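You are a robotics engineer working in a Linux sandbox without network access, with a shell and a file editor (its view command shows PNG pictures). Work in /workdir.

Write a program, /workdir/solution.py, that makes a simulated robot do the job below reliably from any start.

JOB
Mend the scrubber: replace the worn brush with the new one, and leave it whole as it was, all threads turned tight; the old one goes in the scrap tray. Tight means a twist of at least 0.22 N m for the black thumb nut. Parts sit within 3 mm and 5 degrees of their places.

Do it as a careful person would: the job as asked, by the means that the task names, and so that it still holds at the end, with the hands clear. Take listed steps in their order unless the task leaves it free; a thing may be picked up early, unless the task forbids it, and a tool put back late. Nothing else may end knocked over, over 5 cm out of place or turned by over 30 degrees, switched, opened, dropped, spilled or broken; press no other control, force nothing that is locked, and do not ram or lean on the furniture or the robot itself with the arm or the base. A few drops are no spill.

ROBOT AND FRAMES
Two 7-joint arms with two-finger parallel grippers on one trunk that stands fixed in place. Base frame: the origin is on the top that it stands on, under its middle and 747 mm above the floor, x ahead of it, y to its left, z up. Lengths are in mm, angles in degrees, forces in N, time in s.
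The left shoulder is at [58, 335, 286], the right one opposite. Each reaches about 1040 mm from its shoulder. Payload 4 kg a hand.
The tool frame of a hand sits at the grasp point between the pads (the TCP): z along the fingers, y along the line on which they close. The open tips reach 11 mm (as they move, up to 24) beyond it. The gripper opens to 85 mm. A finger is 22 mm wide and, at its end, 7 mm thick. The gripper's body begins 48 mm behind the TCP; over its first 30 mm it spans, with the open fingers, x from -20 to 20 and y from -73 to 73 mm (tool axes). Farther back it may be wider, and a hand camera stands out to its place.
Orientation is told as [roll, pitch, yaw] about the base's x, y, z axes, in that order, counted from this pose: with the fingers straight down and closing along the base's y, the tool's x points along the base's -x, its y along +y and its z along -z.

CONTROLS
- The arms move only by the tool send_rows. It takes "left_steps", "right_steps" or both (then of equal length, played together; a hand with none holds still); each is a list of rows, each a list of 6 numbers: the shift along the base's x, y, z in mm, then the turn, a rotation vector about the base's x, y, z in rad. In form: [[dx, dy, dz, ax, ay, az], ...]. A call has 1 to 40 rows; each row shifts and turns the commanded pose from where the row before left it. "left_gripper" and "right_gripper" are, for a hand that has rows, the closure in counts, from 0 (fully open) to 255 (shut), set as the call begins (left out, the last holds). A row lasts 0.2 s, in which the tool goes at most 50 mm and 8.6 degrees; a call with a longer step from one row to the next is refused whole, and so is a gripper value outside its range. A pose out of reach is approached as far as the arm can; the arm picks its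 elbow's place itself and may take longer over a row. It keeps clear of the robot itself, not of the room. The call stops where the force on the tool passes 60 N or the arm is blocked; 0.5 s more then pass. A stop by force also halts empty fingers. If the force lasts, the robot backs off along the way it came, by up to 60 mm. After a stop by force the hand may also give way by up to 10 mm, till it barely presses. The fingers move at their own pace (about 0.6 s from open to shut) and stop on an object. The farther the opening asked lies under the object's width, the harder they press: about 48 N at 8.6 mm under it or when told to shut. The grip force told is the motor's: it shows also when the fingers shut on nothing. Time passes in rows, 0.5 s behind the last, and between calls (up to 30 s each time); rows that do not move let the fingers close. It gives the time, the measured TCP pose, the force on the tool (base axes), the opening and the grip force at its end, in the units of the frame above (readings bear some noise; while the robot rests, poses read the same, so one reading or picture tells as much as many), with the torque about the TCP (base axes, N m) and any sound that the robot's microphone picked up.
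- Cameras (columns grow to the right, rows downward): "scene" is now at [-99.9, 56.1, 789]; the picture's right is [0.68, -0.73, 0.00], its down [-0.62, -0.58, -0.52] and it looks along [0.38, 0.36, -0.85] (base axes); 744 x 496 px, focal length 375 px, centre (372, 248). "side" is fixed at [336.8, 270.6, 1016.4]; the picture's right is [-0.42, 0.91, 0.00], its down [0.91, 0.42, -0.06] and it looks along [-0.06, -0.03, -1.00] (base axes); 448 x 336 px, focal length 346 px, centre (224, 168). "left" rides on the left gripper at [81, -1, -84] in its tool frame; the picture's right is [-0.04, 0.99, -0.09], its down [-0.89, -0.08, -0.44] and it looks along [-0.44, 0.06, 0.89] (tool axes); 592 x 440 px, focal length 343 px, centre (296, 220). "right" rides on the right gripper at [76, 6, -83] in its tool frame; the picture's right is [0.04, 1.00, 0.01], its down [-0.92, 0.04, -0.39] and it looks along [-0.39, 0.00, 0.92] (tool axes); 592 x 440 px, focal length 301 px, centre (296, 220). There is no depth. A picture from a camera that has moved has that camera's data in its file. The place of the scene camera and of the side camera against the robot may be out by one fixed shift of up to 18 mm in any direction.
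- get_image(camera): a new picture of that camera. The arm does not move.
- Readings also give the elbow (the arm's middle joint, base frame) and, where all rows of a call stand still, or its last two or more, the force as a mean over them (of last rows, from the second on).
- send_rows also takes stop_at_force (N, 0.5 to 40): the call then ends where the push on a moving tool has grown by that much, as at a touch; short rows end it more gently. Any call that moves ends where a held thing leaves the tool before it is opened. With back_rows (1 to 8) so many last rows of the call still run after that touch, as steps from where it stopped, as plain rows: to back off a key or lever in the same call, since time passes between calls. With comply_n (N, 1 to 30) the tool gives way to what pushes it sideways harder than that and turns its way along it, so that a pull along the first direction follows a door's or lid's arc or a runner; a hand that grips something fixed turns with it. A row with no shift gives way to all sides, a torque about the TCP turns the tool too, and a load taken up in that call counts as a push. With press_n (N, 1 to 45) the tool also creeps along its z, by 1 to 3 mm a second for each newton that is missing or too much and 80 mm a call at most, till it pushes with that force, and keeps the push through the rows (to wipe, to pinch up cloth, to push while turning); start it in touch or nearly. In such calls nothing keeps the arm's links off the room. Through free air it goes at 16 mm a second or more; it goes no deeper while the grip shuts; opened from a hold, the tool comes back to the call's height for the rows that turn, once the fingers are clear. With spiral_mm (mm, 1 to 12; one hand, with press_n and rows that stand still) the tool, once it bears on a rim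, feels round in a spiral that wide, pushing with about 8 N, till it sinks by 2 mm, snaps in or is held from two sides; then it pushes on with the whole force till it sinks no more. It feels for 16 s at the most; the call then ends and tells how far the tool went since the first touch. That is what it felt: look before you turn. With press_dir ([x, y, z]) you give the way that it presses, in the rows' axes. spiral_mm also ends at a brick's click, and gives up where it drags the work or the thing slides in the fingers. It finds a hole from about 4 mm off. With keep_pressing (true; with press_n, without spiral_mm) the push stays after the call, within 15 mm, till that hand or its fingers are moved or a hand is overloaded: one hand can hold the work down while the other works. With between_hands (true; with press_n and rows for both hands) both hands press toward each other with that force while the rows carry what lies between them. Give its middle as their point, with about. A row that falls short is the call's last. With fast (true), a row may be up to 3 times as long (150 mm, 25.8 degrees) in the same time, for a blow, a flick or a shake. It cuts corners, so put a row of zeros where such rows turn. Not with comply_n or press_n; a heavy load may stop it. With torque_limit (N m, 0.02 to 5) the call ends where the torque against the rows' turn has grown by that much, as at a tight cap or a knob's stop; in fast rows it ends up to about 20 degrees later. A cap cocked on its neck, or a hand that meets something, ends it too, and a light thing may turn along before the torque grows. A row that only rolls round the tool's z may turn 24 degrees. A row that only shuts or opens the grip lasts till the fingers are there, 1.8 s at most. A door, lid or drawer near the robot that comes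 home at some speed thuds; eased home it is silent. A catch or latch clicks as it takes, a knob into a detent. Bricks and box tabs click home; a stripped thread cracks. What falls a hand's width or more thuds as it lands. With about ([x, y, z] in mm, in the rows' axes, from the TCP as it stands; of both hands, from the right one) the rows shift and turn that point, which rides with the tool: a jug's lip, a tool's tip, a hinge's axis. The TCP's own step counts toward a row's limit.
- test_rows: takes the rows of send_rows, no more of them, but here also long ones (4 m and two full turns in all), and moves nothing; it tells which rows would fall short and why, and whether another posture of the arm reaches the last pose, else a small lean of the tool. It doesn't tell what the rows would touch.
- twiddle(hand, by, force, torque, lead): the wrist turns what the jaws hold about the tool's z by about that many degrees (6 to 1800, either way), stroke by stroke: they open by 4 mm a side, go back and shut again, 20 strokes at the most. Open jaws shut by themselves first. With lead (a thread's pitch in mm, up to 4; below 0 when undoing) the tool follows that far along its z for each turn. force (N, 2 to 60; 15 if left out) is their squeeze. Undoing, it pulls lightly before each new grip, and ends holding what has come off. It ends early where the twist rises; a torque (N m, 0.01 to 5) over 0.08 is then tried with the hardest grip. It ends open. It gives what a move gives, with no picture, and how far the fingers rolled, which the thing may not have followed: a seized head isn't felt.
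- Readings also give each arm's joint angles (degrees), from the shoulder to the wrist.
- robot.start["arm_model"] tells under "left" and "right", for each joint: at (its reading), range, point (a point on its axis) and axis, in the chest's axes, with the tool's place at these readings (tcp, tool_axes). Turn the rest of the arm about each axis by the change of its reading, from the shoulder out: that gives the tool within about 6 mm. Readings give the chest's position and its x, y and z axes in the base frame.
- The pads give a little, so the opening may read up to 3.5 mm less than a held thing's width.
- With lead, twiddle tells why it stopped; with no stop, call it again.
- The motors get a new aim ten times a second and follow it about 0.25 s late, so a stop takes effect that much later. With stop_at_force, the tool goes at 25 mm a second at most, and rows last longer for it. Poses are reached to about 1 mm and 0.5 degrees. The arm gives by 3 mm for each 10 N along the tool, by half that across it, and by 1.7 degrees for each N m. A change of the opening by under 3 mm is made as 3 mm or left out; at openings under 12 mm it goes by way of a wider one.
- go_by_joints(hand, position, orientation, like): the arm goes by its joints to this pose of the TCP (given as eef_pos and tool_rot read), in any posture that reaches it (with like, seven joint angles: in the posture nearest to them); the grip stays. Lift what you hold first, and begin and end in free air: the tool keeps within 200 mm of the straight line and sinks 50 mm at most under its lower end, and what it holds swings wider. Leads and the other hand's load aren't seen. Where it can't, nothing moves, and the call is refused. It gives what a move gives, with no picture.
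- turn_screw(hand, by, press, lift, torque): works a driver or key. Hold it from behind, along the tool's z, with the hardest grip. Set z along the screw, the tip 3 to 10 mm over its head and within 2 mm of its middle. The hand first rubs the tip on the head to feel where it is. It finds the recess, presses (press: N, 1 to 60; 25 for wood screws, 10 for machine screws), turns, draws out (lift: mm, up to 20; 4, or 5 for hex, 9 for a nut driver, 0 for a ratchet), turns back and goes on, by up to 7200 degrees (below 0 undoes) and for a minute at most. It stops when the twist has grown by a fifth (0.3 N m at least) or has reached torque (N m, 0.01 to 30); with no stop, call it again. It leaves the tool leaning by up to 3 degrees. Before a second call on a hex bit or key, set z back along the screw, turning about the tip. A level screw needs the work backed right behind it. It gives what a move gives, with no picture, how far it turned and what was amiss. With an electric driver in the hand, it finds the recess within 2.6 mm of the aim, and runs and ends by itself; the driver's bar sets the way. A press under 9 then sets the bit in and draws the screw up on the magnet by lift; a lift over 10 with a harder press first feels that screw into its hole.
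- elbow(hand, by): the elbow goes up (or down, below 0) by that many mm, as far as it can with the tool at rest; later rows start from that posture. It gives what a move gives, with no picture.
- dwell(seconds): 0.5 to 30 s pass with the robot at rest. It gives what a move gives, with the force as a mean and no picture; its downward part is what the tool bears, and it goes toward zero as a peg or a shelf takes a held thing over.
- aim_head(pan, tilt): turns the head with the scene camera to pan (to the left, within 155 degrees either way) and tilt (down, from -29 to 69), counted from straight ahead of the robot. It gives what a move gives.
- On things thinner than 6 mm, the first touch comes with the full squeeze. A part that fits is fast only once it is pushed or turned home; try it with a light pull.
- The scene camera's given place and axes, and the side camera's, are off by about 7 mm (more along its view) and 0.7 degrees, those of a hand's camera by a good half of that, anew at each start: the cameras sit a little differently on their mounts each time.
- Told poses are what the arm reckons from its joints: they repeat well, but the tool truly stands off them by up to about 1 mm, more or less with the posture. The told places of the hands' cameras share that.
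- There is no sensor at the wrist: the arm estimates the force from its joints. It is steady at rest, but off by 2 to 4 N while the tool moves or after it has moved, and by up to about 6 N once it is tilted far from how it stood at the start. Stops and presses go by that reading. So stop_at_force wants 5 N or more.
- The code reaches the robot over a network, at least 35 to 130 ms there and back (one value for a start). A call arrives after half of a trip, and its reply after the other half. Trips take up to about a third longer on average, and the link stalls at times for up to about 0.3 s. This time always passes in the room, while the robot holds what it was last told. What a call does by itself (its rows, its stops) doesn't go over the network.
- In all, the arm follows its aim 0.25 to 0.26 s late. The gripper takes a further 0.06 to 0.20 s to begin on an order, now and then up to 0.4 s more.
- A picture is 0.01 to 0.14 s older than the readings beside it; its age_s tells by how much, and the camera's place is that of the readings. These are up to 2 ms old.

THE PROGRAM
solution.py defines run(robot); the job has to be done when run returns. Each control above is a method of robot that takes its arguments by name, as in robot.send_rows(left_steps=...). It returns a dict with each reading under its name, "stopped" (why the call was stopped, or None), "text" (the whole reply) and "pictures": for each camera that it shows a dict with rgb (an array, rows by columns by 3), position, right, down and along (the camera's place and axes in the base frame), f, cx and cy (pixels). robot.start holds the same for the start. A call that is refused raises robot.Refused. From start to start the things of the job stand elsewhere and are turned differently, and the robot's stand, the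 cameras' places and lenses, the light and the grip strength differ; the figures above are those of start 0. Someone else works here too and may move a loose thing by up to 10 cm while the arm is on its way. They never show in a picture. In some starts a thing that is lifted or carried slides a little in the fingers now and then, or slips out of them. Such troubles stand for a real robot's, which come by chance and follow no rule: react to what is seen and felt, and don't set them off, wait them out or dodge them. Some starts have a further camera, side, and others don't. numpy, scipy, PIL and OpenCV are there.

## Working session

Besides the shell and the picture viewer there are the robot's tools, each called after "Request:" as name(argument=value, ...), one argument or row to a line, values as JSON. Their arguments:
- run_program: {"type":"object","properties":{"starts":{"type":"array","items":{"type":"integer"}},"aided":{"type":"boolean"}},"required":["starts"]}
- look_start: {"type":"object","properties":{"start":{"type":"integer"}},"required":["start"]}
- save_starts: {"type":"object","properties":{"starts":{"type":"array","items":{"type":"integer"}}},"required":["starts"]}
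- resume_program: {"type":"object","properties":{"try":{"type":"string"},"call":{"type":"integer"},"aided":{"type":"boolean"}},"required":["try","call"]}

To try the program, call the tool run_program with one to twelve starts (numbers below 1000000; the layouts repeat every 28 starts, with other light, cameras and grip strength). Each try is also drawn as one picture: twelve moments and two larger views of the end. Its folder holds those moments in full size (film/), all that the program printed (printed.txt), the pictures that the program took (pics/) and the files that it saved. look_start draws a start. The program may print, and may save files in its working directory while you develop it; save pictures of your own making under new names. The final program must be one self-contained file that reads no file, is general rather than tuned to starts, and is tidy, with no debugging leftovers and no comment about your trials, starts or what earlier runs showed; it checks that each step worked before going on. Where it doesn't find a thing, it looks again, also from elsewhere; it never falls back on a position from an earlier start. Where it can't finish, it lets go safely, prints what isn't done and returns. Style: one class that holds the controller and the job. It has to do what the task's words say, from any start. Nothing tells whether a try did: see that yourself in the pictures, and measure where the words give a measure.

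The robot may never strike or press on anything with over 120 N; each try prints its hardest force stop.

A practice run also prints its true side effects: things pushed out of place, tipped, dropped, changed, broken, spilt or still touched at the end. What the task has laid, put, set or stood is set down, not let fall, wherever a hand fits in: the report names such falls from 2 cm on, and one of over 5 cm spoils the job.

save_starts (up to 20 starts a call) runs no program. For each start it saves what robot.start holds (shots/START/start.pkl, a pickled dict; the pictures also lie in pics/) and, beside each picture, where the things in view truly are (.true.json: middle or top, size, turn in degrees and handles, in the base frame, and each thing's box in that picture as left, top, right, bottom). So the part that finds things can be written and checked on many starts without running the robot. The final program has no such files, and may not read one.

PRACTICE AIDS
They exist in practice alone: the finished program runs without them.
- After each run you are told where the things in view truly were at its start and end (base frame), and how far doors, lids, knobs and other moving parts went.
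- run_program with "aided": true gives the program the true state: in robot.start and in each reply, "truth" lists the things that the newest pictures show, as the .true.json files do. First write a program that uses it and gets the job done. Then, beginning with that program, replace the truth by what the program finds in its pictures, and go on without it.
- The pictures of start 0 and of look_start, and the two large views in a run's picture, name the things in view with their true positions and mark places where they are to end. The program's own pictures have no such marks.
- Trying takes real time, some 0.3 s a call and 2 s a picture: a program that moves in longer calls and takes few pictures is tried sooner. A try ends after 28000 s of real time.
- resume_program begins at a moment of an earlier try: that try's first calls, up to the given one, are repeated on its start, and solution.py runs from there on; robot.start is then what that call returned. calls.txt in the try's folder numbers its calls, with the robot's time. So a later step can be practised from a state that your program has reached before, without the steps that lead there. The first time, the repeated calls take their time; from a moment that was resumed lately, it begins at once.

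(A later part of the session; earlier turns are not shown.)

View /workdir/runs/009_start1/film.png

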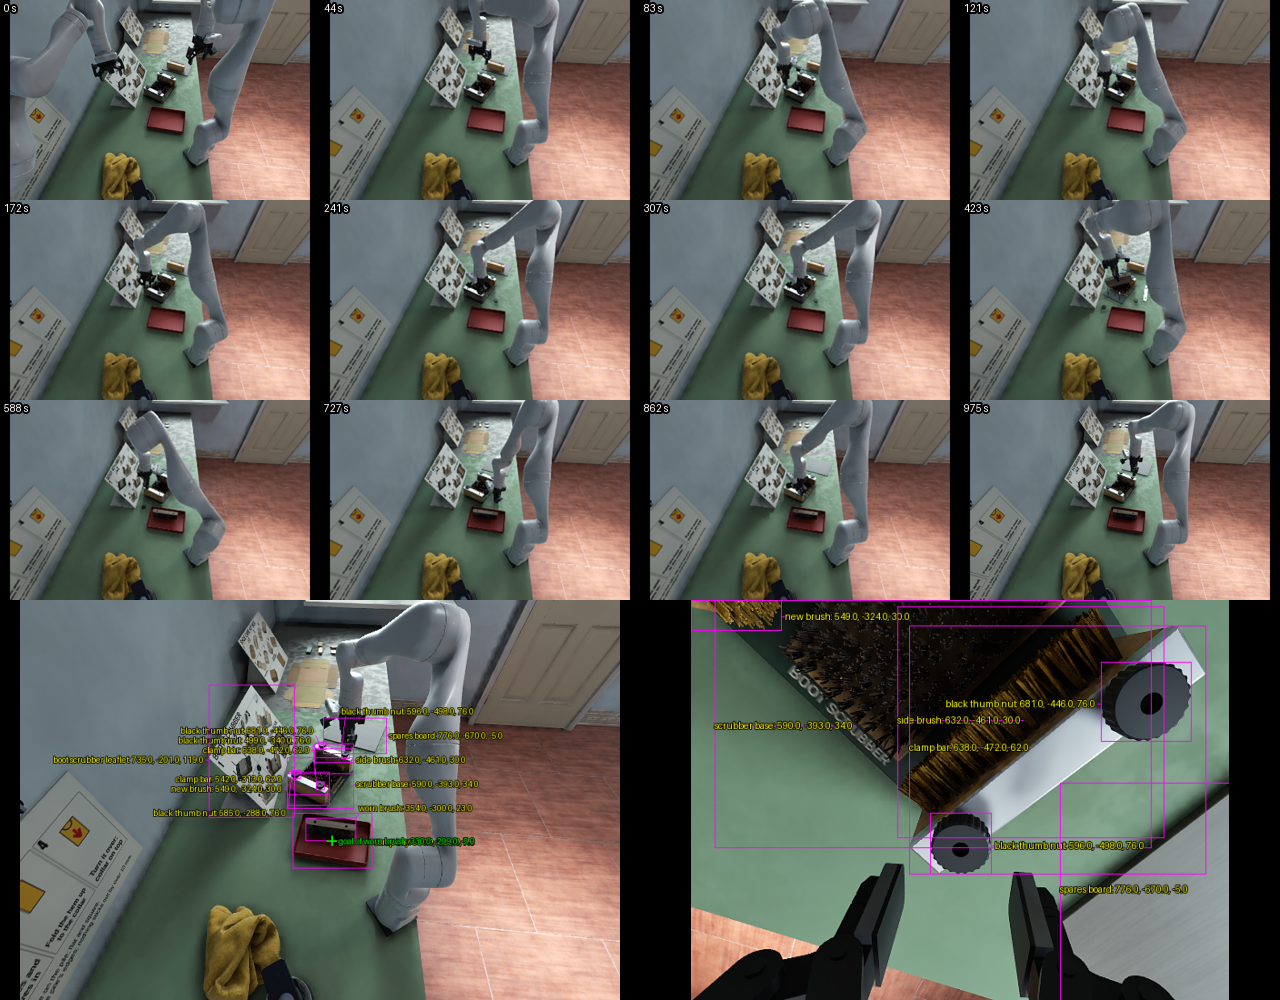

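```bash
cd /workdir && sed -n 720,805p core.py; sed -n 1095,1115p core.py
```

```text
        return True

    def find_part(self, part, guess):
        """Search for a part from guess outward, and fix its holes in space from two places."""
        for point in self.search_points(guess, 130):
            for group in self.sightings(part, self.look_at(point, 280), point, 180)[:3]:
                middle = np.mean([hole.at for hole in group], 0)
                near = self.look_at(middle, 200, aside=-0.2)
                far = self.look_at(middle, 200, aside=0.2)
                others = self.find_holes(far, frame(middle), 50 + part.holes[-1, 0])
                for holes in self.sightings(part, near, middle, 35):
                    points = [self.second_sight(hole, others) for hole in holes]
                    if all(point is not None for point in points) and \
                            abs(norm(points[-1] - points[0]) - 2 * part.holes[-1, 0]) < 3:
                        part.pose = self.pose_from(part, points, near)
                        if abs(part.pose[2, 0]) < 0.03:
                            part.pose = frame(part.pose[:3, 3], bearing(part.pose[:3, 0]))
                        return
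        raise RuntimeError(f"the {part.name} was not found")

    def second_sight(self, hole, others):
        """A hole's place in space, if one of the holes of another picture is the same."""
        for other in others:
            point = self.triangulate(hole, other)
            size = hole.size * norm(point - hole.eye) / norm(hole.at - hole.eye)
            if self.off_ray(hole, point) < 0.8 and 0.8 < size < 1.2 and 0 < point[2] - self.bench < 140:
                return point
        return None

    # ---------------------------------------------------------------- handling

    def grasp(self, part, yaw=0.0, pitch=0.0, roll=0.0):
        """The tool's pose in a part's frame, with the finger tips short of the part's underside."""
        depth = 23 + abs(roll) / 8 if part.is_brush else 11
        depth = min(depth, part.height - 3 - 11 * abs(np.sin(np.radians(pitch))))
        tips = frame([0, part.corners[:, 1].mean(), -depth], yaw, pitch, roll)
        return tips @ FINGERS_DOWN @ frame(-self.tip_reach(part.width) * UP)

    @staticmethod
    def loose_opening(part):
        return min(part.width + (22 if part.is_brush else 14), OPEN)

    def effort(self, part, pose):
        return self.strain(pose) + self.clash(pose, self.loose_opening(part), part) / 100

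    def best_place(self, part, places, *grasps):
        """The easiest among the first places at which the hand, in each grasp, is clear and within reach."""
        def usable(place):
            return all(np.isfinite(self.strain(place @ grasp))
                       and self.clash(place @ grasp, self.loose_opening(part), part) < 60 * part.is_brush + 1
                       for grasp in grasps)

        return min(islice(filter(usable, places), 12), default=None,
                   key=lambda place: round(2 * sum(self.strain(place @ grasp) for grasp in grasps)))

    def grasps(self, part, rolls=(0,)):
        """The grasps in which the arm can take a part where it is, easiest first."""
        pitches = (0, 8, -8, 16, -16, 24, -24) + ((-32, -40, -48) if part.is_brush else ())
        options = []
        for yaw, pitch, roll in product(range(0, 360, 20 if part.is_nut else 180), pitches, rolls):
            grasp = self.grasp(part, yaw, pitch, roll)
            cost = self.effort(part, part.pose @ grasp) + abs(pitch) / 8 + abs(roll) / 2
            if np.isfinite(cost):
                options.append(Record(cost=cost, pose=grasp, level=self.grasp(part, yaw, pitch), pitch=pitch))
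        return sorted(options, key=lambda option: option.cost)

    def pick(self, part, choose):
        """Take a part in the grasp that choose gives, looking first whether it still lies there."""
        for _ in range(3):
            grasp = choose()
            if grasp is None:
                raise RuntimeError(f"the {part.name} cannot be reached")
            self.travel(self.within_reach(part.pose @ grasp.pose @ frame(-70 * UP)), OPEN)
            if part.mounted or self.see_part(part, 8):
                break
            self.find_part(part, part.pose[:3, 3])
        else:
            raise RuntimeError(f"the {part.name} was not where it was seen")
        goal = part.pose @ grasp.pose
        gap = 32 if part.is_brush else 18
        self.move(goal @ frame(-gap * UP), opening=self.loose_opening(part))
        self.settle(goal @ frame(-gap * UP))
        if self.feel((goal - self.aim)[:3, 3], pace=3) and norm((goal - self.tool)[:3, 3]) > 2.5:
            raise RuntimeError(f"the fingers met something at the {part.name}")
        self.grip(SHUT)
        rolled = not np.allclose(grasp.pose, grasp.level)

    def mend(self):
        steps = [("find the scrubber, the tray and the new brush", self.survey),
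                 ("take off the first nut", self.remove_nut, 0),
                 ("take off the second nut", self.remove_nut, 1),
                 ("take off the clamp bar", self.remove_bar),
                 ("put the worn brush in the tray", self.scrap_worn_brush),
                 ("fit the new brush", lambda: self.fit(self.new, BRUSH_TOP)),
                 ("fit the clamp bar", lambda: self.fit(self.bar, BAR_TOP)),
                 ("fit and tighten the first nut", self.fit_nut, 0),
                 ("fit and tighten the second nut", self.fit_nut, 1),
                 ("check that the third nut is tight", self.check_nut, 2),
                 ("check that the fourth nut is tight", self.check_nut, 3)]
        self.use("right")
        while steps and self.attempt(*steps[0][1:]):
            print(f"Done: {steps.pop(0)[0]}.")
        print("Not done: " + "; ".join(step[0] for step in steps) + "." if steps else "The scrubber is mended.")


def run(robot):
    ScrubberMender(robot).mend()
```

```bash
cd /workdir && grep -v '^      #' runs/009*/log.txt | cut -c1-200
```

```text
  @0 match_scrubber[shot,[400,0,79.00],900] -> [0.95,<578.9 -406.8 79.0 y30.0 t0.0>,0.95] 
  @0 match_scrubber[shot,[400,0,79.00],900] -> [0.73,<584.9 -400.0 79.0 y30.0 t0.0>,0.95] 
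  @0 match_scrubber[shot,[400,0,79.00],900] -> [0.72,<1300.4 -366.8 79.0 y168.0 t0.0>,1.10] 
  @0 match_scrubber[shot,[400,0,79.00],900] -> [0.83,<586.7 -401.4 79.0 y30.0 t0.0>,1.00] 
  @5 match_scrubber[shot,[ 578.92 -406.79   79.  ],330] -> [0.93,<590.9 -393.3 79.0 y30.0 t0.0>,0.95] 
  @5 find_scrubber[] -> [[ 593.69 -496.99   96.1 ] [ 679.26 -447.59   96.1 ] [ 502.49 -339.02   96.1 ] [ 588.06 -289.62   96.1 ]] 
  @21 calibrate[[[ 593.69 -496.99   96.1 ] [ 679.26 -447.59   96.1 ] [ 502.49 -339.02   96.1 ] [ 588.06 -289.62   96.1 ]]] -> [[[ 596.25 -497.59   84.31] [ 682.32 -445.33   84.47] [ 499.71 -338.63   8
  @21 goldness[[shot,shot,shot,shot],<639.3 -471.5 57.2 y31.3 t0.0>] -> 1.0267866 
  @21 goldness[[shot,shot,shot,shot],<542.8 -312.5 57.2 y-148.7 t0.0>] -> 0.10357189 
  @23 measure_scrubber[] ->  base<591.0 -392.0 -9.6 y-148.7 t0.0> s0.9685
  @33 see_tray[shot] -> False 
  @33 see_tray[shot] -> False 
  @33 see_tray[shot] -> True <331.7 -300.0 22.4 y-127.5 t0.0>[231.34 153.37   0.  ]
  @39 find_part[new brush,[ 873.77 -492.3    54.54]] ->  new brush<747.0 -623.9 57.5 y-144.0 t0.0>
@39 Done: find the scrubber, the tray and the new brush.
  @39 plan_strokes[0] -> {cost=7.28 grasp=<0.0 0.0 12.6 y0.0 t0.0> pitch=0 ends=[-125.25,-5.25]} 
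  @41 see_part[thumb nut<585.9 -286.4 85.2 y0.0 t0.0>,8] -> True thumb nut<586.8 -286.5 85.2 y0.0 t0.0>
  @87 comes_off[] -> False 
  @93 comes_off[] -> False 
  @99 comes_off[] -> False 
  @105 comes_off[] -> False 
  @111 comes_off[] -> True 
  @112 unscrew[0] ->  
  @112 best_place[thumb nut<586.8 -286.5 91.1 y0.0 t0.0>,.,<0.0 0.0 12.6 y0.0 t0.0>] -> <437.8 -438.2 7.8 y-120.0 t0.0> 
  @117 release[] ->  
  @119 see_part[thumb nut<439.2 -438.5 7.8 y-119.8 t0.0>,15] -> True thumb nut<439.0 -438.3 7.8 y-119.8 t0.0>
  @119 set_down[.] ->  
@119 Done: take off the first nut.
  @119 plan_strokes[1] -> {cost=3.77 grasp=<0.0 0.0 12.6 y0.0 t0.0> pitch=0 ends=[-101.11,98.89]} 
  @121 see_part[thumb nut<499.7 -338.6 84.0 y0.0 t0.0>,8] -> True thumb nut<500.5 -337.3 84.0 y0.0 t0.0>
  @159 comes_off[] -> False 
  @165 comes_off[] -> False 
  @171 comes_off[] -> True 
  @172 unscrew[1] ->  
  @172 best_place[thumb nut<500.5 -337.3 91.1 y0.0 t0.0>,.,<0.0 0.0 12.6 y0.0 t0.0>] -> <493.2 -211.6 7.8 y100.0 t0.0> 
  @177 release[] ->  
  @179 see_part[thumb nut<493.5 -211.2 7.8 y99.4 t0.0>,15] -> True thumb nut<494.2 -210.6 7.8 y99.4 t0.0>
  @179 set_down[.] ->  
@179 Done: take off the second nut.
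  @181 track_scrubber[] ->  base<591.3 -391.8 -9.6 y-148.8 t0.0> s0.9685
  @181 best_place[clamp bar<543.1 -312.3 66.9 y-148.8 t0.0>,.,<3.3 -0.0 18.5 y180.0 t8.0>] -> <466.6 -543.5 0.1 y140.0 t0.0> 
  @190 pick[clamp bar<543.1 -312.3 66.9 y-148.8 t0.0>,.] ->  clamp bar<543.1 -312.3 66.9 y-148.8 t0.0> grasp<3.1 -0.0 18.5 y180.0 t8.0>
  @190 best_place[clamp bar<543.1 -312.3 66.9 y-148.8 t0.0>,.,<3.1 -0.0 18.5 y180.0 t8.0>] -> <466.6 -543.5 0.1 y140.0 t0.0> 
  @195 release[] ->  
  @197 see_part[clamp bar<467.2 -544.3 0.1 y140.2 t0.0>,15] -> True clamp bar<467.9 -545.2 1.2 y140.6 t0.0>
  @197 set_down[.] ->  
@197 Done: take off the clamp bar.
  @199 track_scrubber[] ->  base<591.1 -391.7 -9.6 y-148.8 t0.0> s0.9685
  @199 best_place[worn brush<543.0 -312.2 57.2 y-148.9 t0.0>,.,<0.0 6.8 -0.3 y0.0 t0.0>] -> <358.1 -301.3 50.5 y52.5 t0.0> 
  @205 pick[worn brush<543.0 -312.2 57.2 y-148.9 t0.0>,.] ->  worn brush<543.0 -312.2 57.2 y-148.9 t0.0> grasp<0.3 6.8 0.4 y0.0 t0.0>
  @207 see_tray[shot] -> True <332.5 -302.7 22.4 y-127.4 t0.0>[231.23 157.96   0.  ]
  @207 best_place[worn brush<543.0 -312.2 57.2 y-148.9 t0.0>,.,<0.3 6.8 0.4 y0.0 t0.0>] -> <358.9 -304.0 50.5 y52.6 t0.0> 
  @212 release[] ->  
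  @214 see_part[worn brush<359.7 -303.6 50.5 y52.5 t0.0>,15] -> True worn brush<359.9 -304.2 51.2 y53.0 t0.0>
  @214 set_down[.] ->  
  @216 see_tray[shot] -> True <331.4 -299.6 22.4 y-127.5 t0.0>[231.35 153.03   0.  ]
@216 Done: put the worn brush in the tray.
  @218 track_scrubber[] ->  base<591.2 -391.9 -9.6 y-148.8 t0.0> s0.9685
  @220 see_part[new brush<747.0 -623.9 57.5 y-144.0 t0.0>,8] -> True new brush<747.1 -624.4 56.0 y-143.9 t0.0>
  @226 see_held[3] ->  moved<0.1 0.1 -0.0 y-0.0 t0.0>
  @227 pick[new brush<747.0 -623.9 57.5 y-144.0 t0.0>,.] ->  new brush<747.1 -624.4 56.0 y-143.9 t0.0> grasp<5.8 12.5 -2.4 y180.0 t16.0>
  @229 see_held[1.00] ->  moved<0.2 0.2 0.0 y-0.0 t0.0>
  @234 slip_on[<543.0 -312.4 57.2 y-148.8 t0.0>] ->  
  @236 release[] ->  
@236 Done: fit the new brush.
  @238 track_scrubber[] ->  base<591.1 -391.8 -9.6 y-148.8 t0.0> s0.9685
  @240 see_part[clamp bar<467.9 -545.2 1.2 y140.6 t0.0>,8] -> True clamp bar<467.9 -544.9 1.4 y140.6 t0.0>
  @244 see_held[3] ->  moved<0.0 -0.1 0.0 y0.2 t0.0>
  @245 pick[clamp bar<467.9 -545.2 1.2 y140.6 t0.0>,.] ->  clamp bar<467.9 -544.9 1.4 y140.6 t0.0> grasp<3.4 0.1 18.9 y179.8 t8.0>
  @247 see_held[1.00] ->  moved<0.3 0.5 -0.0 y-0.1 t0.0>
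  @249 slip_on[<543.0 -312.3 66.9 y-148.8 t0.0>] ->  
  @251 release[] ->  
@251 Done: fit the clamp bar.
  @253 track_scrubber[] ->  base<591.0 -392.0 -9.6 y-148.7 t0.0> s0.9685
  @253 plan_strokes[0] -> {cost=7.28 grasp=<0.0 0.0 12.6 y0.0 t0.0> pitch=0 ends=[-125.25,-5.25]} 
  @255 see_part[thumb nut<439.0 -438.3 7.8 y-119.8 t0.0>,8] -> True thumb nut<438.5 -438.6 7.8 y-119.8 t0.0>
  @263 see_held[3] ->  moved<0.3 -1.2 0.0 y-0.0 t0.0>
  @264 pick[thumb nut<439.0 -438.3 7.8 y-119.8 t0.0>,.] ->  thumb nut<438.5 -438.6 7.8 y-119.8 t0.0> grasp<0.4 1.2 12.9 y60.0 t0.0>
  @266 see_held[1.00] ->  moved<0.3 -0.2 0.0 y0.0 t0.0>
  @268 slip_on[<585.8 -286.4 91.1 y-5.2 t0.0>] ->  
  @340 tighten[0,{cost=7.28 grasp=<0.0 0.0 12.6 y0.0 t0.0> pitch=0 ends=[-125.25,-5.25]}] ->  
  @346 find_part[thumb nut<585.8 -286.4 84.3 y-5.2 t0.0>,[ 585.83 -286.37   84.32]] ->  thumb nut<587.0 -286.8 85.2 y0.0 t0.0>
@346 Done: fit and tighten the first nut.
  @348 track_scrubber[] ->  base<590.9 -392.0 -9.6 y-148.8 t0.0> s0.9685
  @348 plan_strokes[1] -> {cost=3.77 grasp=<0.0 0.0 12.6 y0.0 t0.0> pitch=0 ends=[-101.11,98.89]} 
  @350 see_part[thumb nut<494.2 -210.6 7.8 y99.4 t0.0>,8] -> True thumb nut<493.5 -210.7 7.8 y99.4 t0.0>
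  @354 see_held[3] ->  moved<0.8 0.5 0.0 y0.0 t0.0>
  @355 pick[thumb nut<494.2 -210.6 7.8 y99.4 t0.0>,.] ->  thumb nut<493.5 -210.7 7.8 y99.4 t0.0> grasp<-0.3 -0.5 13.0 y-140.0 t0.0>
@357 Mishap: the thumb nut does not sit in the fingers as it should.
  @357 best_place[thumb nut<493.5 -210.7 7.8 y99.4 t0.0>,.,<0.5 0.2 13.0 y-0.0 t0.0>] -> <437.8 -438.2 7.8 y80.0 t0.0> 
  @362 release[] ->  
  @364 see_part[thumb nut<437.6 -437.8 7.8 y80.4 t0.0>,15] -> True thumb nut<438.2 -437.4 7.8 y80.4 t0.0>
  @364 set_down[.] ->  
  @364 let_go[] ->  
  @366 track_scrubber[] ->  base<590.8 -391.8 -9.6 y-148.7 t0.0> s0.9685
  @366 plan_strokes[1] -> {cost=3.77 grasp=<0.0 0.0 12.6 y0.0 t0.0> pitch=0 ends=[-101.10,98.90]} 
  @368 see_part[thumb nut<438.2 -437.4 7.8 y80.4 t0.0>,8] -> True thumb nut<437.7 -437.1 7.8 y80.4 t0.0>
  @372 see_held[3] ->  moved<0.5 0.7 0.0 y0.0 t0.0>
  @373 pick[thumb nut<438.2 -437.4 7.8 y80.4 t0.0>,.] ->  thumb nut<437.7 -437.1 7.8 y80.4 t0.0> grasp<-0.7 -0.7 11.9 y-140.0 t0.0>
  @375 see_held[1.00] ->  moved<-0.6 -0.6 0.0 y0.0 t0.0>
  @379 slip_on[<499.4 -338.5 91.1 y98.9 t0.0>] ->  
  @428 tighten[1,{cost=3.77 grasp=<0.0 0.0 12.6 y0.0 t0.0> pitch=0 ends=[-101.10,98.90]}] ->  
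  @434 find_part[thumb nut<499.4 -338.5 84.3 y98.9 t0.0>,[ 499.42 -338.5    84.31]] ->  thumb nut<499.8 -339.8 86.0 y0.0 t0.0>
@434 Done: fit and tighten the second nut.
  @434 plan_strokes[2] -> {cost=3.77 grasp=<0.0 0.0 12.6 y0.0 t0.0> pitch=0 ends=[-110.48,89.52]} 
  @436 see_part[thumb nut<682.0 -445.2 84.5 y0.0 t0.0>,8] -> True thumb nut<681.7 -446.1 84.5 y0.0 t0.0>
  @450 tighten[2,{cost=3.77 grasp=<0.0 0.0 12.6 y0.0 t0.0> pitch=0 ends=[-110.48,89.52]}] ->  
@450 Done: check that the third nut is tight.
  @450 plan_strokes[3] -> {cost=3.77 grasp=<0.0 0.0 12.6 y0.0 t0.0> pitch=0 ends=[-117.34,82.66]} 
  @452 see_part[thumb nut<596.0 -497.4 84.3 y0.0 t0.0>,8] -> True thumb nut<596.2 -498.4 84.3 y0.0 t0.0>
  @462 tighten[3,{cost=3.77 grasp=<0.0 0.0 12.6 y0.0 t0.0> pitch=0 ends=[-117.34,82.66]}] ->  
@462 Done: check that the fourth nut is tight.
@462 The scrubber is mended.
```

```bash
cd /workdir && ls runs/009*/pics | head -150 | tr '\n' ' '; cat runs/009*/pics/$(ls runs/009*/pics | grep json | tail -1); sed -n '1,12p' runs/009*/calls.txt | cut -c1-200; grep -E '#(35[0-9]|37[0-9]) ' runs/009*/log.txt | cut -c1-220
```

```text
000_left.json 000_left.png 000_right.json 000_right.png 000_scene.json 000_scene.png 000_side.json 000_side.png 007_right.json 007_right.png 010_right.json 010_right.png 012_right.json 012_right.png 015_right.json 015_right.png 017_right.json 017_right.png 020_right.json 020_right.png 022_right.json 022_right.png 025_right.json 025_right.png 027_right.json 027_right.png 030_right.json 030_right.png 032_right.json 032_right.png 035_right.json 035_right.png 037_right.json 037_right.png 040_right.json 040_right.png 042_right.json 042_right.png 045_right.json 045_right.png 047_right.json 047_right.png 050_right.json 050_right.png 053_right.json 053_right.png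 148_right.json 148_right.png 150_right.json 150_right.png 216_right.json 216_right.png 218_right.json 218_right.png 235_right.json 235_right.png 238_right.json 238_right.png 247_right.json 247_right.png 254_right.json 254_right.png 256_right.json 256_right.png 258_right.json 258_right.png 261_right.json 261_right.png 267_right.json 267_right.png 270_right.json 270_right.png 280_right.json 280_right.png 282_right.json 282_right.png 286_right.json 286_right.png 289_right.json 289_right.png 296_right.json 296_right.png 298_right.json 298_right.png 306_right.json 306_right.png 309_right.json 309_right.png 391_right.json 391_right.png 393_right.json 393_right.png 395_right.json 395_right.png 397_right.json 397_right.png 399_right.json 399_right.png 403_right.json 403_right.png 406_right.json 406_right.png 414_right.json 414_right.png 416_right.json 416_right.png 418_right.json 418_right.png 422_right.json 422_right.png 425_right.json 425_right.png 484_right.json 484_right.png 486_right.json 486_right.png 488_right.json 488_right.png 490_right.json 490_right.png 507_right.json 507_right.png {"position": [602.2, -416.9, 225.8], "right": [0.9974, -0.0637, -0.0337], "down": [-0.045, -0.9158, 0.3991], "along": [-0.0562, -0.3966, -0.9163], "f": 338.4, "cx": 296.0, "cy": 220.0, "age_s": 0.02}1 13.8 s send_rows
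2 18.9 s send_rows
3 20.1 s go_by_joints
4 22.8 s send_rows
5 22.9 s get_image
6 24.9 s send_rows
7 25.0 s get_image
8 27.7 s send_rows
9 27.8 s get_image
10 30.8 s send_rows
11 30.9 s get_image
12 33.7 s send_rows
      #350 get_image
      #351 t711 [126, 3] [493.8, -210.5, 38.2] [-0.1, -0.1, 139.5] F[-1.0, 1.1, -0.4] T0.03 w43.2 ff0 q[22, 40, 11, 106, -12, 35, -45] 
      #352 t713 [6.0, 6] [494.1, -210.0, 20.6] [-0.1, -0.1, 139.5] F[0.0, 1.2, 0.6] T-0.02 w43.2 ff0 q[22, 42, 10, 106, -13, 33, -44] 
      #353 t714 [255, 1] [494.2, -210.0, 20.8] [-0.1, -0.1, 139.5] F[0.1, 1.4, 1.0] T-0.01 w28.9 ff55 q[22, 42, 10, 106, -13, 33, -44] 
      #354 get_image
      #355 t715 [2] [494.1, -210.7, 41.1] [-0.1, -0.1, 139.5] F[-0.3, 0.5, -1.5] T-0.04 w28.9 ff55 q[22, 40, 11, 106, -12, 36, -45] 
      #356 t721 [26] [499.0, -338.0, 113.1] [0.2, 0.0, -81.2] F[-0.4, 1.5, -0.4] T0.16 w28.9 ff55 q[-17, 34, -24, 104, 18, 46, 84] 
      #357 get_image
      #358 t724 [13] [437.0, -437.0, 36.7] [-0.2, 0.0, -99.6] F[-0.4, 2.3, -0.3] T-0.01 w28.9 ff54 q[-26, 38, -15, 116, 19, 29, 79] 
      #359 t727 [6.0, 16] [437.5, -437.1, 20.9] [-0.1, 0.0, -99.6] F[-0.2, 1.7, 0.8] T-0.03 w28.9 ff55 q[-26, 40, -14, 116, 20, 26, 78] ['stopped in row 11 (right hand)']
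      #370 t743 [6.0, 6] [437.7, -437.2, 19.7] [0.2, 0.1, 120.5] F[0.0, 2.3, -0.9] T0.04 w42.9 ff0 q[-7, 39, 12, 117, -18, 26, -27] 
      #371 t744 [255, 1] [437.6, -437.3, 19.7] [0.2, 0.1, 120.5] F[-0.1, 2.2, -0.8] T0.04 w28.1 ff55 q[-7, 39, 12, 117, -18, 26, -27] 
      #372 get_image
      #373 t746 [2] [437.0, -437.2, 39.4] [0.2, 0.1, 120.4] F[-0.5, 2.2, -1.2] T-0.13 w28.1 ff55 q[-6, 36, 14, 117, -17, 29, -28] 
      #374 t752 [28] [499.2, -337.4, 111.4] [0.0, -0.1, -81.4] F[0.1, 2.4, 0.9] T0.07 w28.1 ff54 q[-17, 34, -24, 104, 18, 46, 83] 
      #375 get_image
      #376 t753 [2] [498.2, -337.0, 111.9] [0.1, -0.1, -81.4] F[0.9, 2.1, 1.5] T0.04 w28.1 ff55 q[-17, 34, -24, 104, 18, 46, 83] 
      #377 t755 [6.0, 10] [498.7, -336.9, 106.3] [0.0, -0.1, -81.4] F[-0.8, 2.3, 0.9] T0.13 w28.1 ff55 q[-17, 34, -24, 104, 18, 45, 83] ['stopped in row 8 (right hand)']
      #378 t756 [6.0, 6] [498.9, -336.9, 106.3] [0.0, -0.1, -81.4] F[-1.0, 1.9, 0.8] T0.03 w28.1 ff55 q[-17, 34, -24, 104, 18, 46, 83] ['stopped in row 4 (right hand)']
      #379 t774 [8, 4, [0, 0, -1], 3] [499.2, -333.8, 101.8] [-0.4, -0.2, -81.6] F[-12.2, 3.5, 8.0] T0.01 w28.1 ff54 q[-16, 35, -23, 104, 19, 46, 82] ['the right tool went since the first touch: [-0.6, 3.6, -0.6]']
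```

```bash
cd /workdir && grep -c get_image runs/009*/log.txt; ls runs/009*/pics/*right.png | wc -l; grep -E '#(379|38[0-9]|42[0-9]|33[0-9]|340|44[0-9]|450) ' runs/009*/log.txt | cut -c1-250; grep mount runs/009*/log.txt | sed 's/.*mount/mount/'; du -sh runs/009*
```

```text
57
58
      #330 t676 [0.5, 15] [586.4, -287.3, 90.9] [-0.1, 0.0, 55.8] F[2.4, 1.8, 3.3] T-0.07 w28.9 ff55 q[24, 45, 34, 88, -28, 56, -106] 
      #331 t678 [126, 1] [586.4, -287.3, 90.8] [0.0, 0.0, 55.8] F[-0.1, 2.0, -0.4] T-0.2 w43.2 ff0 q[24, 45, 34, 88, -28, 56, -106] 
      #332 t680 [11] [586.0, -286.8, 89.2] [0.1, -0.1, 176.1] F[-0.4, 2.4, -0.4] T0.03 w43.2 ff0 q[6, 42, 2, 87, -2, 51, -7] 
      #333 t682 [255, 1] [586.4, -286.9, 91.0] [0.0, 0.0, 176.2] F[-0.4, 0.7, 2.4] T0.01 w28.9 ff55 q[6, 42, 2, 86, -2, 51, -7] 
      #334 t686 [0.5, 15] [586.3, -287.2, 91.0] [0.0, 0.1, 64.0] F[0.7, 0.8, 0.7] T-0.4 w28.9 ff55 q[23, 45, 31, 87, -26, 55, -100] ['stopped in row 15 (right hand): the torque grew by the amount asked; the commanded pose is now the measured one']
      #335 t687 [126, 1] [586.2, -287.2, 90.8] [0.0, 0.1, 64.5] F[-0.2, 1.4, 0.7] T-0.17 w43.2 ff0 q[23, 45, 31, 87, -26, 55, -99] 
      #336 t689 [11] [585.9, -285.6, 96.9] [0.0, 0.0, 175.6] F[-0.4, 2.1, 0.5] T-0.08 w43.2 ff0 q[6, 42, 2, 86, -2, 52, -8] 
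      #337 t691 [255, 1] [586.1, -286.7, 96.9] [0.0, 0.0, 175.3] F[-1.9, -1.7, 0.4] T-0.48 w28.4 ff55 q[6, 42, 2, 86, -2, 52, -8] 
      #338 t692 [0.5, 31] [586.4, -286.7, 96.9] [0.3, 0.2, 169.1] F[-1.0, 0.4, -0.3] T-0.7 w28.1 ff55 q[7, 42, 4, 86, -3, 52, -13] ['stopped in row 4 (right hand): the torque grew by the amount asked; the commanded pose is now the measured one']
      #339 t694 [126, 1] [586.5, -286.6, 96.8] [0.3, 0.2, 169.8] F[-0.4, 1.9, -1.7] T-0.05 w42.9 ff0 q[7, 42, 4, 86, -3, 52, -13] 
      #340 t695 [3] [586.5, -286.6, 132.0] [0.3, 0.2, 169.7] F[-0.7, 0.6, -0.5] T-0.14 w42.9 ff0 q[7, 39, 4, 84, -3, 57, -13] 
      #379 t774 [8, 4, [0, 0, -1], 3] [499.2, -333.8, 101.8] [-0.4, -0.2, -81.6] F[-12.2, 3.5, 8.0] T0.01 w28.1 ff54 q[-16, 35, -23, 104, 19, 46, 82] ['the right tool went since the first touch: [-0.6, 3.6, -0.6]']
      #380 t775 [255, 1] [499.2, -333.8, 101.8] [-0.4, -0.1, -81.6] F[-10.8, 3.3, 6.9] T0.05 w28.1 ff54 q[-16, 35, -23, 104, 19, 46, 82] 
      #381 t780 [0.5, 24] [499.9, -335.6, 101.3] [0.4, -0.4, 79.0] F[-10.4, 6.0, 8.2] T0.1 w28.1 ff54 q[20, 35, 31, 105, -24, 47, -77] 
      #382 t781 [126, 1] [499.8, -335.5, 101.3] [0.3, -0.4, 79.0] F[-0.4, 0.2, 0.1] T0.11 w42.9 ff0 q[20, 35, 31, 105, -24, 47, -77] 
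      #383 t786 [18] [504.0, -340.2, 99.5] [0.2, 0.1, -81.2] F[-0.9, 0.8, -0.1] T-0.07 w42.9 ff0 q[-18, 36, -25, 103, 20, 45, 82] 
      #384 t787 [255, 1] [500.9, -340.5, 99.1] [-0.3, 0.1, -81.2] F[-4.4, 0.2, 2.1] T-0.06 w28.9 ff55 q[-18, 36, -25, 104, 20, 45, 82] 
      #385 t792 [0.5, 24] [505.9, -336.3, 98.8] [0.0, -0.5, 79.0] F[0.4, 8.2, 0.5] T-0.03 w28.9 ff55 q[19, 36, 30, 104, -24, 47, -78] 
      #386 t794 [126, 1] [506.0, -336.3, 98.9] [0.0, -0.5, 79.0] F[-1.1, 2.8, 0.4] T-0.09 w43.2 ff0 q[19, 36, 30, 104, -24, 46, -78] 
      #387 t798 [18] [504.5, -340.0, 97.5] [0.3, 0.1, -81.2] F[-0.5, 0.3, 0.0] T-0.01 w43.2 ff0 q[-19, 36, -25, 104, 21, 45, 82] 
      #388 t799 [255, 1] [504.6, -340.1, 97.5] [0.3, 0.1, -81.2] F[-0.2, 0.6, 0.4] T0.03 w28.1 ff55 q[-18, 36, -25, 104, 21, 45, 81] 
      #389 t805 [0.5, 24] [504.6, -343.3, 96.8] [0.0, 0.4, 77.9] F[-2.0, -3.9, 2.4] T-0.06 w28.1 ff55 q[19, 36, 30, 105, -24, 46, -79] 
      #420 t908 [18] [498.9, -338.1, 97.0] [0.0, -0.2, -81.2] F[-1.1, 1.9, -0.4] T-0.07 w42.9 ff0 q[-19, 36, -27, 104, 22, 45, 80] 
      #421 t910 [255, 1] [499.1, -338.0, 97.2] [0.0, -0.2, -81.3] F[-1.4, 1.9, 0.3] T-0.07 w28.4 ff55 q[-19, 36, -27, 104, 22, 45, 80] 
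      #422 t913 [0.5, 24] [501.6, -339.7, 97.2] [0.1, 0.3, -170.0] F[-1.7, 2.2, 1.2] T-0.35 w28.4 ff55 q[-3, 33, -2, 105, 2, 42, 10] ['stopped in row 12 (right hand): the torque grew by the amount asked; the commanded pose is now the measured one']
      #423 t914 [126, 1] [501.7, -339.6, 97.2] [0.1, 0.3, -169.4] F[-1.3, 2.9, 0.8] T-0.1 w42.9 ff0 q[-3, 33, -3, 105, 2, 42, 10] 
      #424 t917 [9] [499.2, -338.4, 97.3] [-0.1, -0.1, -80.4] F[-1.9, 1.7, -0.9] T-0.05 w43.2 ff0 q[-19, 36, -27, 104, 22, 45, 80] 
      #425 t918 [255, 1] [499.3, -338.4, 97.2] [-0.2, 0.0, -80.4] F[-2.7, 2.1, -0.3] T0.13 w28.4 ff55 q[-19, 36, -27, 104, 22, 45, 80] 
      #426 t919 [0.5, 40] [499.5, -338.6, 97.2] [-0.1, 0.0, -87.0] F[-0.3, 1.5, -0.9] T-0.29 w28.4 ff55 q[-18, 36, -25, 104, 21, 45, 75] ['stopped in row 4 (right hand): the torque grew by the amount asked; the commanded pose is now the measured one'
      #427 t920 [126, 1] [499.5, -338.6, 97.2] [-0.1, 0.0, -86.4] F[-0.5, 1.2, -0.7] T0.0 w42.9 ff0 q[-18, 36, -26, 104, 21, 45, 76] 
      #428 t921 [2] [499.1, -338.6, 132.1] [0.0, 0.0, -86.4] F[-1.2, 1.4, 0.6] T-0.03 w42.9 ff0 q[-20, 32, -27, 102, 19, 50, 78] 
      #429 t924 [0, 10] [506.6, -376.7, 267.4] [0.0, 14.9, -90.4] F[-1.5, 0.8, -0.9] T-0.08 w85.3 ff0 q[-39, 28, -36, 85, 1, 73, 96] 
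      #440 t945 [0.5, 24] [681.3, -445.5, 96.4] [0.1, 0.2, 70.5] F[-2.8, 0.7, -0.5] T0.5 w28.1 ff55 q[-1, 56, 23, 59, -20, 69, -87] 
      #441 t946 [126, 1] [681.7, -446.1, 96.7] [0.1, 0.2, 69.5] F[-1.0, 1.4, -0.1] T-0.13 w42.9 ff0 q[-1, 56, 24, 59, -20, 69, -88] 
      #442 t950 [18] [682.1, -446.1, 97.5] [-0.2, 0.1, -90.4] F[-0.6, 1.4, -1.1] T-0.04 w42.9 ff0 q[-19, 57, -21, 57, 19, 69, 90] 
      #443 t951 [255, 1] [681.2, -446.0, 97.4] [-0.3, 0.1, -90.5] F[-1.7, 1.3, 0.7] T0.01 w28.9 ff55 q[-19, 57, -21, 57, 19, 69, 90] 
      #444 t953 [0.5, 24] [681.2, -445.9, 97.3] [-0.2, -0.2, -108.4] F[-2.1, 1.5, -0.6] T-0.48 w28.1 ff56 q[-18, 56, -17, 58, 15, 68, 74] ['stopped in row 4 (right hand): the torque grew by the amount asked; the commanded pose is now the measured one
      #445 t954 [126, 1] [681.3, -445.9, 97.4] [-0.1, -0.2, -107.8] F[-1.4, 1.3, -0.5] T-0.05 w42.9 ff0 q[-18, 56, -17, 58, 15, 68, 74] 
      #446 t955 [3] [681.3, -446.3, 97.2] [-0.1, 0.1, -89.9] F[-1.1, 0.4, -1.6] T-0.15 w42.9 ff0 q[-19, 57, -21, 58, 19, 69, 90] 
      #447 t957 [255, 1] [681.2, -446.4, 97.3] [-0.1, 0.2, -90.0] F[-0.5, 0.3, -0.8] T-0.13 w28.9 ff55 q[-19, 57, -21, 58, 19, 69, 90] 
      #448 t958 [0.5, 40] [681.1, -446.0, 97.2] [0.1, -0.1, -91.7] F[-1.4, 1.5, 1.5] T-0.2 w28.9 ff55 q[-19, 56, -20, 58, 18, 68, 89] ['stopped in row 3 (right hand): the torque grew by the amount asked; the commanded pose is now the measured one']
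      #449 t959 [126, 1] [681.2, -446.0, 97.2] [0.1, -0.1, -91.0] F[-0.5, 0.6, 0.2] T-0.03 w43.5 ff0 q[-19, 56, -21, 58, 18, 68, 89] 
      #450 t960 [2] [681.2, -446.3, 132.5] [0.1, -0.1, -90.9] F[-1.6, 0.1, -1.6] T-0.07 w43.5 ff0 q[-19, 54, -21, 56, 18, 73, 90] 
mount<3.2 -1.3 -2.3 y-0.6 t0.2>
mount asked; the commanded pose is now the measured one']
mount asked; the commanded pose is now the measured one']
mount asked; the commanded pose is now the measured one']
mount asked; the commanded pose is now the measured one']
mount asked; the commanded pose is now the measured one']
mount asked; the commanded pose is now the measured one']
mount asked; the commanded pose is now the measured one']
mount asked; the commanded pose is now the measured one']
mount asked; the commanded pose is now the measured one']
28M	runs/009_start1
```

```bash
cd /workdir && grep -E '#(26[5-9]|2[789][0-9]|30[0-9]) ' runs/009*/log.txt | cut -c7-125; grep -E '#(39[0-9]|4[01][0-9]) ' runs/009*/log.txt | cut -c7-110
```

```text
#265 t524 [17] [586.6, -286.2, 112.8] [-0.1, -0.1, 174.7] F[0.3, 0.9, 0.7] T0.0 w28.9 ff55 q[9, 40, 7, 85, -6, 55, -5] 
#266 get_image
#267 t527 [6.0, 10] [586.7, -286.6, 103.6] [0.0, -0.1, 174.7] F[-0.1, 1.7, 0.8] T0.09 w28.9 ff55 q[8, 41, 7, 86, -6, 53
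#268 t528 [6.0, 4] [586.7, -286.6, 103.6] [0.0, -0.1, 174.7] F[0.0, 1.8, 0.9] T0.09 w28.9 ff55 q[8, 41, 7, 86, -6, 53, 
#269 t529 [255, 1] [586.7, -286.6, 103.6] [0.0, -0.1, 174.7] F[0.0, 1.8, 0.8] T0.07 w28.9 ff55 q[8, 41, 7, 86, -6, 53, 
#270 t533 [0.5, 15] [586.4, -286.7, 103.3] [0.0, 0.0, 54.9] F[3.3, 1.0, 0.9] T-0.05 w28.9 ff55 q[26, 45, 38, 87, -30, 5
#271 t534 [126, 1] [585.5, -286.4, 101.7] [0.0, 0.0, 55.2] F[-0.1, 1.2, 1.0] T0.04 w43.2 ff0 q[26, 45, 37, 87, -30, 58,
#272 t537 [11] [585.6, -287.0, 102.4] [0.2, -0.2, 175.3] F[0.0, 1.6, -0.6] T-0.05 w43.5 ff0 q[8, 41, 6, 86, -4, 53, -6]
#273 t538 [255, 1] [585.9, -286.5, 102.9] [0.2, -0.1, 174.9] F[-0.2, 0.0, 0.5] T-0.01 w28.9 ff55 q[8, 41, 6, 86, -5, 53
#274 t542 [0.5, 15] [587.1, -286.1, 102.5] [0.2, -0.4, 54.9] F[2.1, 2.8, 0.8] T-0.21 w28.9 ff55 q[26, 45, 38, 87, -31, 
#275 t543 [126, 1] [587.1, -286.3, 102.4] [0.2, -0.4, 54.7] F[-0.8, 1.5, -0.5] T-0.01 w43.2 ff0 q[26, 45, 38, 87, -31, 
#276 t546 [11] [586.0, -287.2, 101.5] [-0.2, -0.2, 175.2] F[-0.3, 2.3, 0.2] T-0.08 w43.2 ff0 q[8, 41, 6, 86, -5, 53, -5
#277 t547 [255, 1] [586.0, -286.9, 101.6] [-0.1, -0.2, 175.2] F[-1.1, 3.1, 0.9] T-0.09 w28.9 ff55 q[8, 41, 6, 86, -5, 5
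#278 t551 [0.5, 15] [586.9, -286.3, 101.5] [-0.1, -0.3, 54.9] F[3.6, 3.8, 2.4] T-0.03 w28.9 ff55 q[26, 45, 37, 87, -31,
#279 t552 [126, 1] [586.9, -286.4, 101.3] [0.0, -0.3, 54.6] F[-0.1, 2.3, 0.4] T-0.06 w43.2 ff0 q[26, 45, 37, 87, -31, 5
#280 t555 [11] [585.8, -287.1, 100.8] [0.2, -0.2, 175.2] F[0.0, 0.6, 0.6] T-0.07 w43.2 ff0 q[8, 41, 6, 86, -4, 53, -6] 
#281 t557 [255, 1] [585.7, -286.6, 100.7] [0.1, -0.2, 175.1] F[0.1, 1.3, 0.9] T-0.06 w28.9 ff54 q[8, 42, 6, 86, -4, 53,
#282 t560 [0.5, 15] [587.1, -285.9, 100.2] [0.2, -0.5, 55.0] F[2.2, 2.8, 0.4] T-0.01 w28.9 ff54 q[25, 45, 36, 87, -30, 
#283 t561 [126, 1] [585.9, -286.2, 99.4] [0.1, 0.1, 55.0] F[0.4, 1.8, -0.5] T-0.04 w43.5 ff0 q[26, 45, 36, 87, -30, 58,
#284 t564 [11] [585.7, -286.4, 99.7] [0.1, -0.4, 175.3] F[-1.1, 2.1, 0.1] T-0.2 w43.5 ff0 q[7, 42, 5, 86, -4, 53, -6] 
#285 t566 [255, 1] [585.5, -286.6, 99.8] [0.1, -0.4, 175.2] F[-0.2, 2.5, 0.8] T-0.13 w28.9 ff55 q[7, 42, 5, 86, -4, 53,
#286 t569 [0.5, 15] [587.3, -285.6, 99.2] [0.0, -0.4, 55.1] F[3.6, 3.7, 2.0] T-0.12 w28.9 ff55 q[26, 45, 37, 87, -31, 5
#287 t571 [126, 1] [587.2, -285.7, 99.1] [0.1, -0.4, 54.9] F[0.4, 1.4, 0.2] T-0.19 w43.5 ff0 q[26, 45, 37, 87, -31, 58,
#288 t574 [11] [586.1, -286.8, 99.5] [0.2, -0.2, 175.4] F[-0.3, 0.8, 0.9] T-0.1 w43.5 ff0 q[8, 42, 5, 86, -4, 53, -6] 
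#289 t575 [255, 1] [585.8, -286.6, 99.1] [0.2, -0.3, 175.3] F[-0.1, 0.6, 1.2] T-0.11 w28.9 ff54 q[8, 42, 5, 86, -4, 53,
#290 t579 [0.5, 15] [587.2, -286.1, 98.5] [0.2, -0.3, 55.1] F[2.3, 3.0, 1.1] T-0.14 w28.9 ff55 q[25, 45, 36, 87, -30, 5
#291 t580 [126, 1] [586.1, -286.6, 97.5] [0.2, -0.3, 55.1] F[-1.6, 1.3, -0.2] T-0.04 w43.5 ff0 q[25, 45, 36, 87, -30, 5
#292 t583 [11] [585.9, -285.9, 98.4] [0.1, 0.1, 175.8] F[1.0, 2.2, -0.8] T-0.06 w43.5 ff0 q[7, 42, 4, 86, -4, 52, -6] 
#293 t584 [255, 1] [586.0, -286.6, 98.6] [0.1, 0.1, 175.4] F[-0.6, -0.2, 1.9] T-0.01 w28.9 ff55 q[7, 42, 4, 86, -4, 52,
#294 t588 [0.5, 15] [587.1, -286.4, 98.4] [0.2, -0.2, 55.0] F[1.6, 2.0, 3.0] T-0.15 w28.9 ff54 q[26, 46, 37, 87, -30, 5
#295 t589 [126, 1] [587.0, -286.4, 98.2] [0.4, -0.2, 54.8] F[-0.9, 0.8, -0.8] T-0.04 w43.5 ff0 q[25, 46, 37, 87, -30, 5
#296 t592 [11] [586.1, -287.2, 97.2] [0.1, 0.0, 175.8] F[-0.2, 1.9, -0.9] T-0.06 w43.5 ff0 q[8, 42, 5, 86, -4, 52, -6] 
#297 t593 [255, 1] [586.1, -286.9, 97.4] [0.1, 0.0, 175.5] F[0.0, 2.1, -1.2] T-0.03 w28.9 ff55 q[8, 42, 5, 86, -4, 52, 
#298 t597 [0.5, 15] [587.0, -286.4, 96.9] [-0.1, -0.3, 55.2] F[4.6, 4.7, 1.5] T-0.09 w28.9 ff55 q[25, 45, 36, 87, -30, 
#299 t598 [126, 1] [587.0, -286.5, 96.8] [0.0, -0.3, 55.0] F[-0.2, 1.6, 0.6] T-0.07 w43.2 ff0 q[25, 45, 36, 87, -30, 57
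#300 t601 [11] [586.2, -286.5, 95.8] [0.0, -0.2, 175.7] F[-0.8, 1.5, 0.0] T-0.16 w43.2 ff0 q[7, 42, 4, 86, -4, 52, -6] 
#301 t602 [255, 1] [585.9, -286.7, 96.7] [0.0, -0.2, 175.6] F[-0.3, 2.2, 1.3] T-0.13 w28.9 ff55 q[7, 42, 4, 86, -4, 52,
#302 t606 [0.5, 15] [586.9, -286.2, 96.2] [-0.1, -0.3, 55.4] F[2.7, 3.8, 1.5] T0.0 w28.9 ff55 q[25, 45, 35, 87, -30, 57
#303 t608 [126, 1] [586.9, -286.3, 96.2] [-0.1, -0.3, 55.2] F[-0.1, 1.4, 0.0] T-0.05 w43.2 ff0 q[25, 45, 35, 87, -30, 5
#304 t611 [11] [585.3, -286.9, 95.5] [0.1, -0.1, 175.7] F[-0.3, 1.8, 0.8] T-0.21 w43.2 ff0 q[7, 42, 4, 86, -3, 52, -6] 
#305 t612 [255, 1] [585.5, -286.8, 95.7] [0.1, -0.1, 175.7] F[0.0, 2.8, 0.2] T-0.2 w28.9 ff55 q[7, 42, 4, 86, -3, 52, -
#306 t616 [0.5, 15] [587.0, -286.2, 95.3] [0.0, -0.3, 55.5] F[3.3, 3.3, 2.8] T-0.11 w28.9 ff55 q[25, 45, 35, 87, -29, 5
#307 t618 [126, 1] [587.0, -286.2, 95.3] [0.0, -0.2, 55.6] F[-1.0, 2.3, 0.6] T-0.13 w43.2 ff0 q[25, 45, 35, 87, -29, 57
#308 t621 [11] [586.2, -286.6, 94.5] [-0.1, 0.1, 175.9] F[-0.8, 1.3, -0.4] T0.04 w43.2 ff0 q[6, 42, 3, 86, -3, 52, -6] 
#309 t622 [255, 1] [586.1, -286.7, 94.6] [-0.1, 0.1, 175.8] F[1.6, 0.6, -0.4] T0.05 w28.9 ff54 q[6, 42, 3, 87, -3, 52, 
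#390 t806 [126, 1] [504.6, -343.3, 96.9] [0.0, 0.4, 77.7] F[-0.9, 1.5, -1.0] T-0.07 w42.9 ff0 q[19, 36, 
#391 t810 [18] [504.5, -340.1, 96.0] [0.5, 0.1, -81.5] F[-0.5, 2.1, 0.0] T0.0 w42.9 ff0 q[-19, 36, -26, 
#392 t811 [255, 1] [504.5, -340.2, 95.8] [0.5, 0.1, -81.6] F[-0.2, 2.5, 0.1] T-0.02 w28.4 ff54 q[-19, 36
#393 t817 [0.5, 24] [504.6, -343.2, 95.1] [0.1, 0.3, 78.1] F[-1.7, -2.9, 4.4] T0.02 w28.4 ff54 q[18, 36,
#394 t818 [126, 1] [504.6, -343.2, 95.1] [0.1, 0.3, 77.9] F[-1.6, 1.5, 0.9] T-0.01 w42.9 ff0 q[18, 36, 3
#395 t823 [18] [504.4, -340.5, 93.9] [0.2, 0.2, -81.5] F[-0.5, 0.9, -0.2] T-0.02 w42.9 ff0 q[-19, 37, -2
#396 t824 [255, 1] [504.7, -340.6, 94.1] [0.2, 0.2, -81.6] F[-0.3, 1.0, 0.5] T0.0 w28.9 ff55 q[-19, 37, 
#397 t830 [0.5, 24] [504.7, -343.0, 93.6] [0.3, 0.5, 77.7] F[-0.2, -4.1, 4.3] T-0.02 w28.9 ff55 q[18, 36
#398 t831 [126, 1] [504.6, -343.0, 93.6] [0.3, 0.4, 77.6] F[-0.3, 0.8, -0.2] T-0.12 w43.2 ff0 q[18, 36, 
#399 t835 [18] [504.2, -340.2, 92.2] [0.3, 0.2, -81.7] F[-1.3, 1.8, 0.4] T0.04 w43.2 ff0 q[-19, 37, -26,
#400 t836 [255, 1] [504.5, -340.0, 92.3] [0.4, 0.2, -81.5] F[-0.1, 2.1, 1.4] T0.01 w28.4 ff55 q[-19, 37,
#401 t842 [0.5, 24] [504.5, -343.5, 91.4] [0.2, 0.5, 77.7] F[-1.1, -4.2, 4.6] T0.02 w28.4 ff55 q[18, 36,
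#402 t843 [126, 1] [504.4, -343.5, 91.4] [0.2, 0.6, 77.5] F[-0.9, 1.2, 1.2] T0.01 w42.9 ff0 q[18, 36, 30
#403 t848 [18] [504.3, -340.2, 90.7] [0.2, -0.1, -81.4] F[-1.8, 2.6, -0.6] T-0.14 w42.9 ff0 q[-19, 37, -
#404 t849 [255, 1] [504.5, -340.6, 91.0] [0.2, 0.2, -81.7] F[-1.9, 0.2, 0.1] T-0.02 w28.1 ff55 q[-19, 37
#405 t856 [0.5, 24] [504.5, -342.8, 91.0] [0.0, 0.1, 77.9] F[-4.8, -1.7, 6.3] T-0.09 w28.1 ff54 q[18, 36
#406 t858 [126, 1] [504.4, -342.8, 90.9] [-0.1, 0.1, 77.8] F[-1.4, 1.9, -0.8] T-0.14 w43.5 ff0 q[18, 36,
#407 t862 [18] [504.4, -339.9, 89.4] [0.4, 0.1, -81.5] F[-0.6, 3.1, 1.4] T-0.18 w43.5 ff0 q[-20, 37, -27
#408 t863 [255, 1] [504.2, -340.6, 90.9] [0.2, 0.1, -81.7] F[-2.7, 1.6, 4.1] T-0.15 w28.9 ff55 q[-20, 37
#409 t870 [0.5, 24] [505.6, -342.9, 91.0] [0.0, 0.1, 132.0] F[0.1, 2.7, -0.4] T-0.11 w28.9 ff55 q[8, 34,
#410 t870 [126, 1] [505.5, -343.0, 90.8] [0.0, 0.1, 132.0] F[-0.4, 1.3, -0.4] T-0.11 w43.2 ff0 q[8, 34, 
#411 t874 [14] [499.4, -337.9, 97.8] [0.2, 0.0, -81.3] F[-1.0, 0.9, -0.9] T-0.02 w43.2 ff0 q[-19, 36, -2
#412 t876 [255, 1] [503.2, -338.1, 99.7] [0.7, 0.0, -81.3] F[5.7, 0.9, 1.4] T-0.21 w28.9 ff55 q[-19, 36,
#413 t887 [0.5, 40] [501.8, -343.7, 99.3] [0.3, 0.8, 122.2] F[2.0, -7.2, -0.6] T0.06 w28.9 ff55 q[10, 33
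#414 t890 [0.5, 11] [499.1, -344.0, 99.1] [0.3, 0.6, 78.5] F[-0.2, -7.7, 1.5] T-0.14 w28.9 ff55 q[18, 35
#415 t892 [126, 1] [499.1, -344.0, 99.0] [0.3, 0.6, 78.5] F[-0.3, 0.9, -0.2] T-0.14 w43.5 ff0 q[18, 35, 
#416 t896 [18] [499.0, -338.4, 97.9] [-0.1, 0.1, -81.3] F[-1.3, 2.1, 0.0] T0.02 w43.5 ff0 q[-19, 36, -27
#417 t897 [255, 1] [499.5, -338.5, 98.4] [0.0, 0.0, -81.4] F[-1.1, 2.3, 0.6] T-0.07 w28.4 ff55 q[-19, 36
#418 t903 [0.5, 24] [499.4, -342.3, 98.0] [-0.4, 0.1, 78.3] F[-1.8, -2.8, 2.6] T-0.08 w28.4 ff54 q[18, 3
#419 t904 [126, 1] [499.4, -342.3, 98.1] [-0.4, 0.1, 78.1] F[0.2, 1.8, -1.0] T-0.12 w42.9 ff0 q[18, 34, 
```

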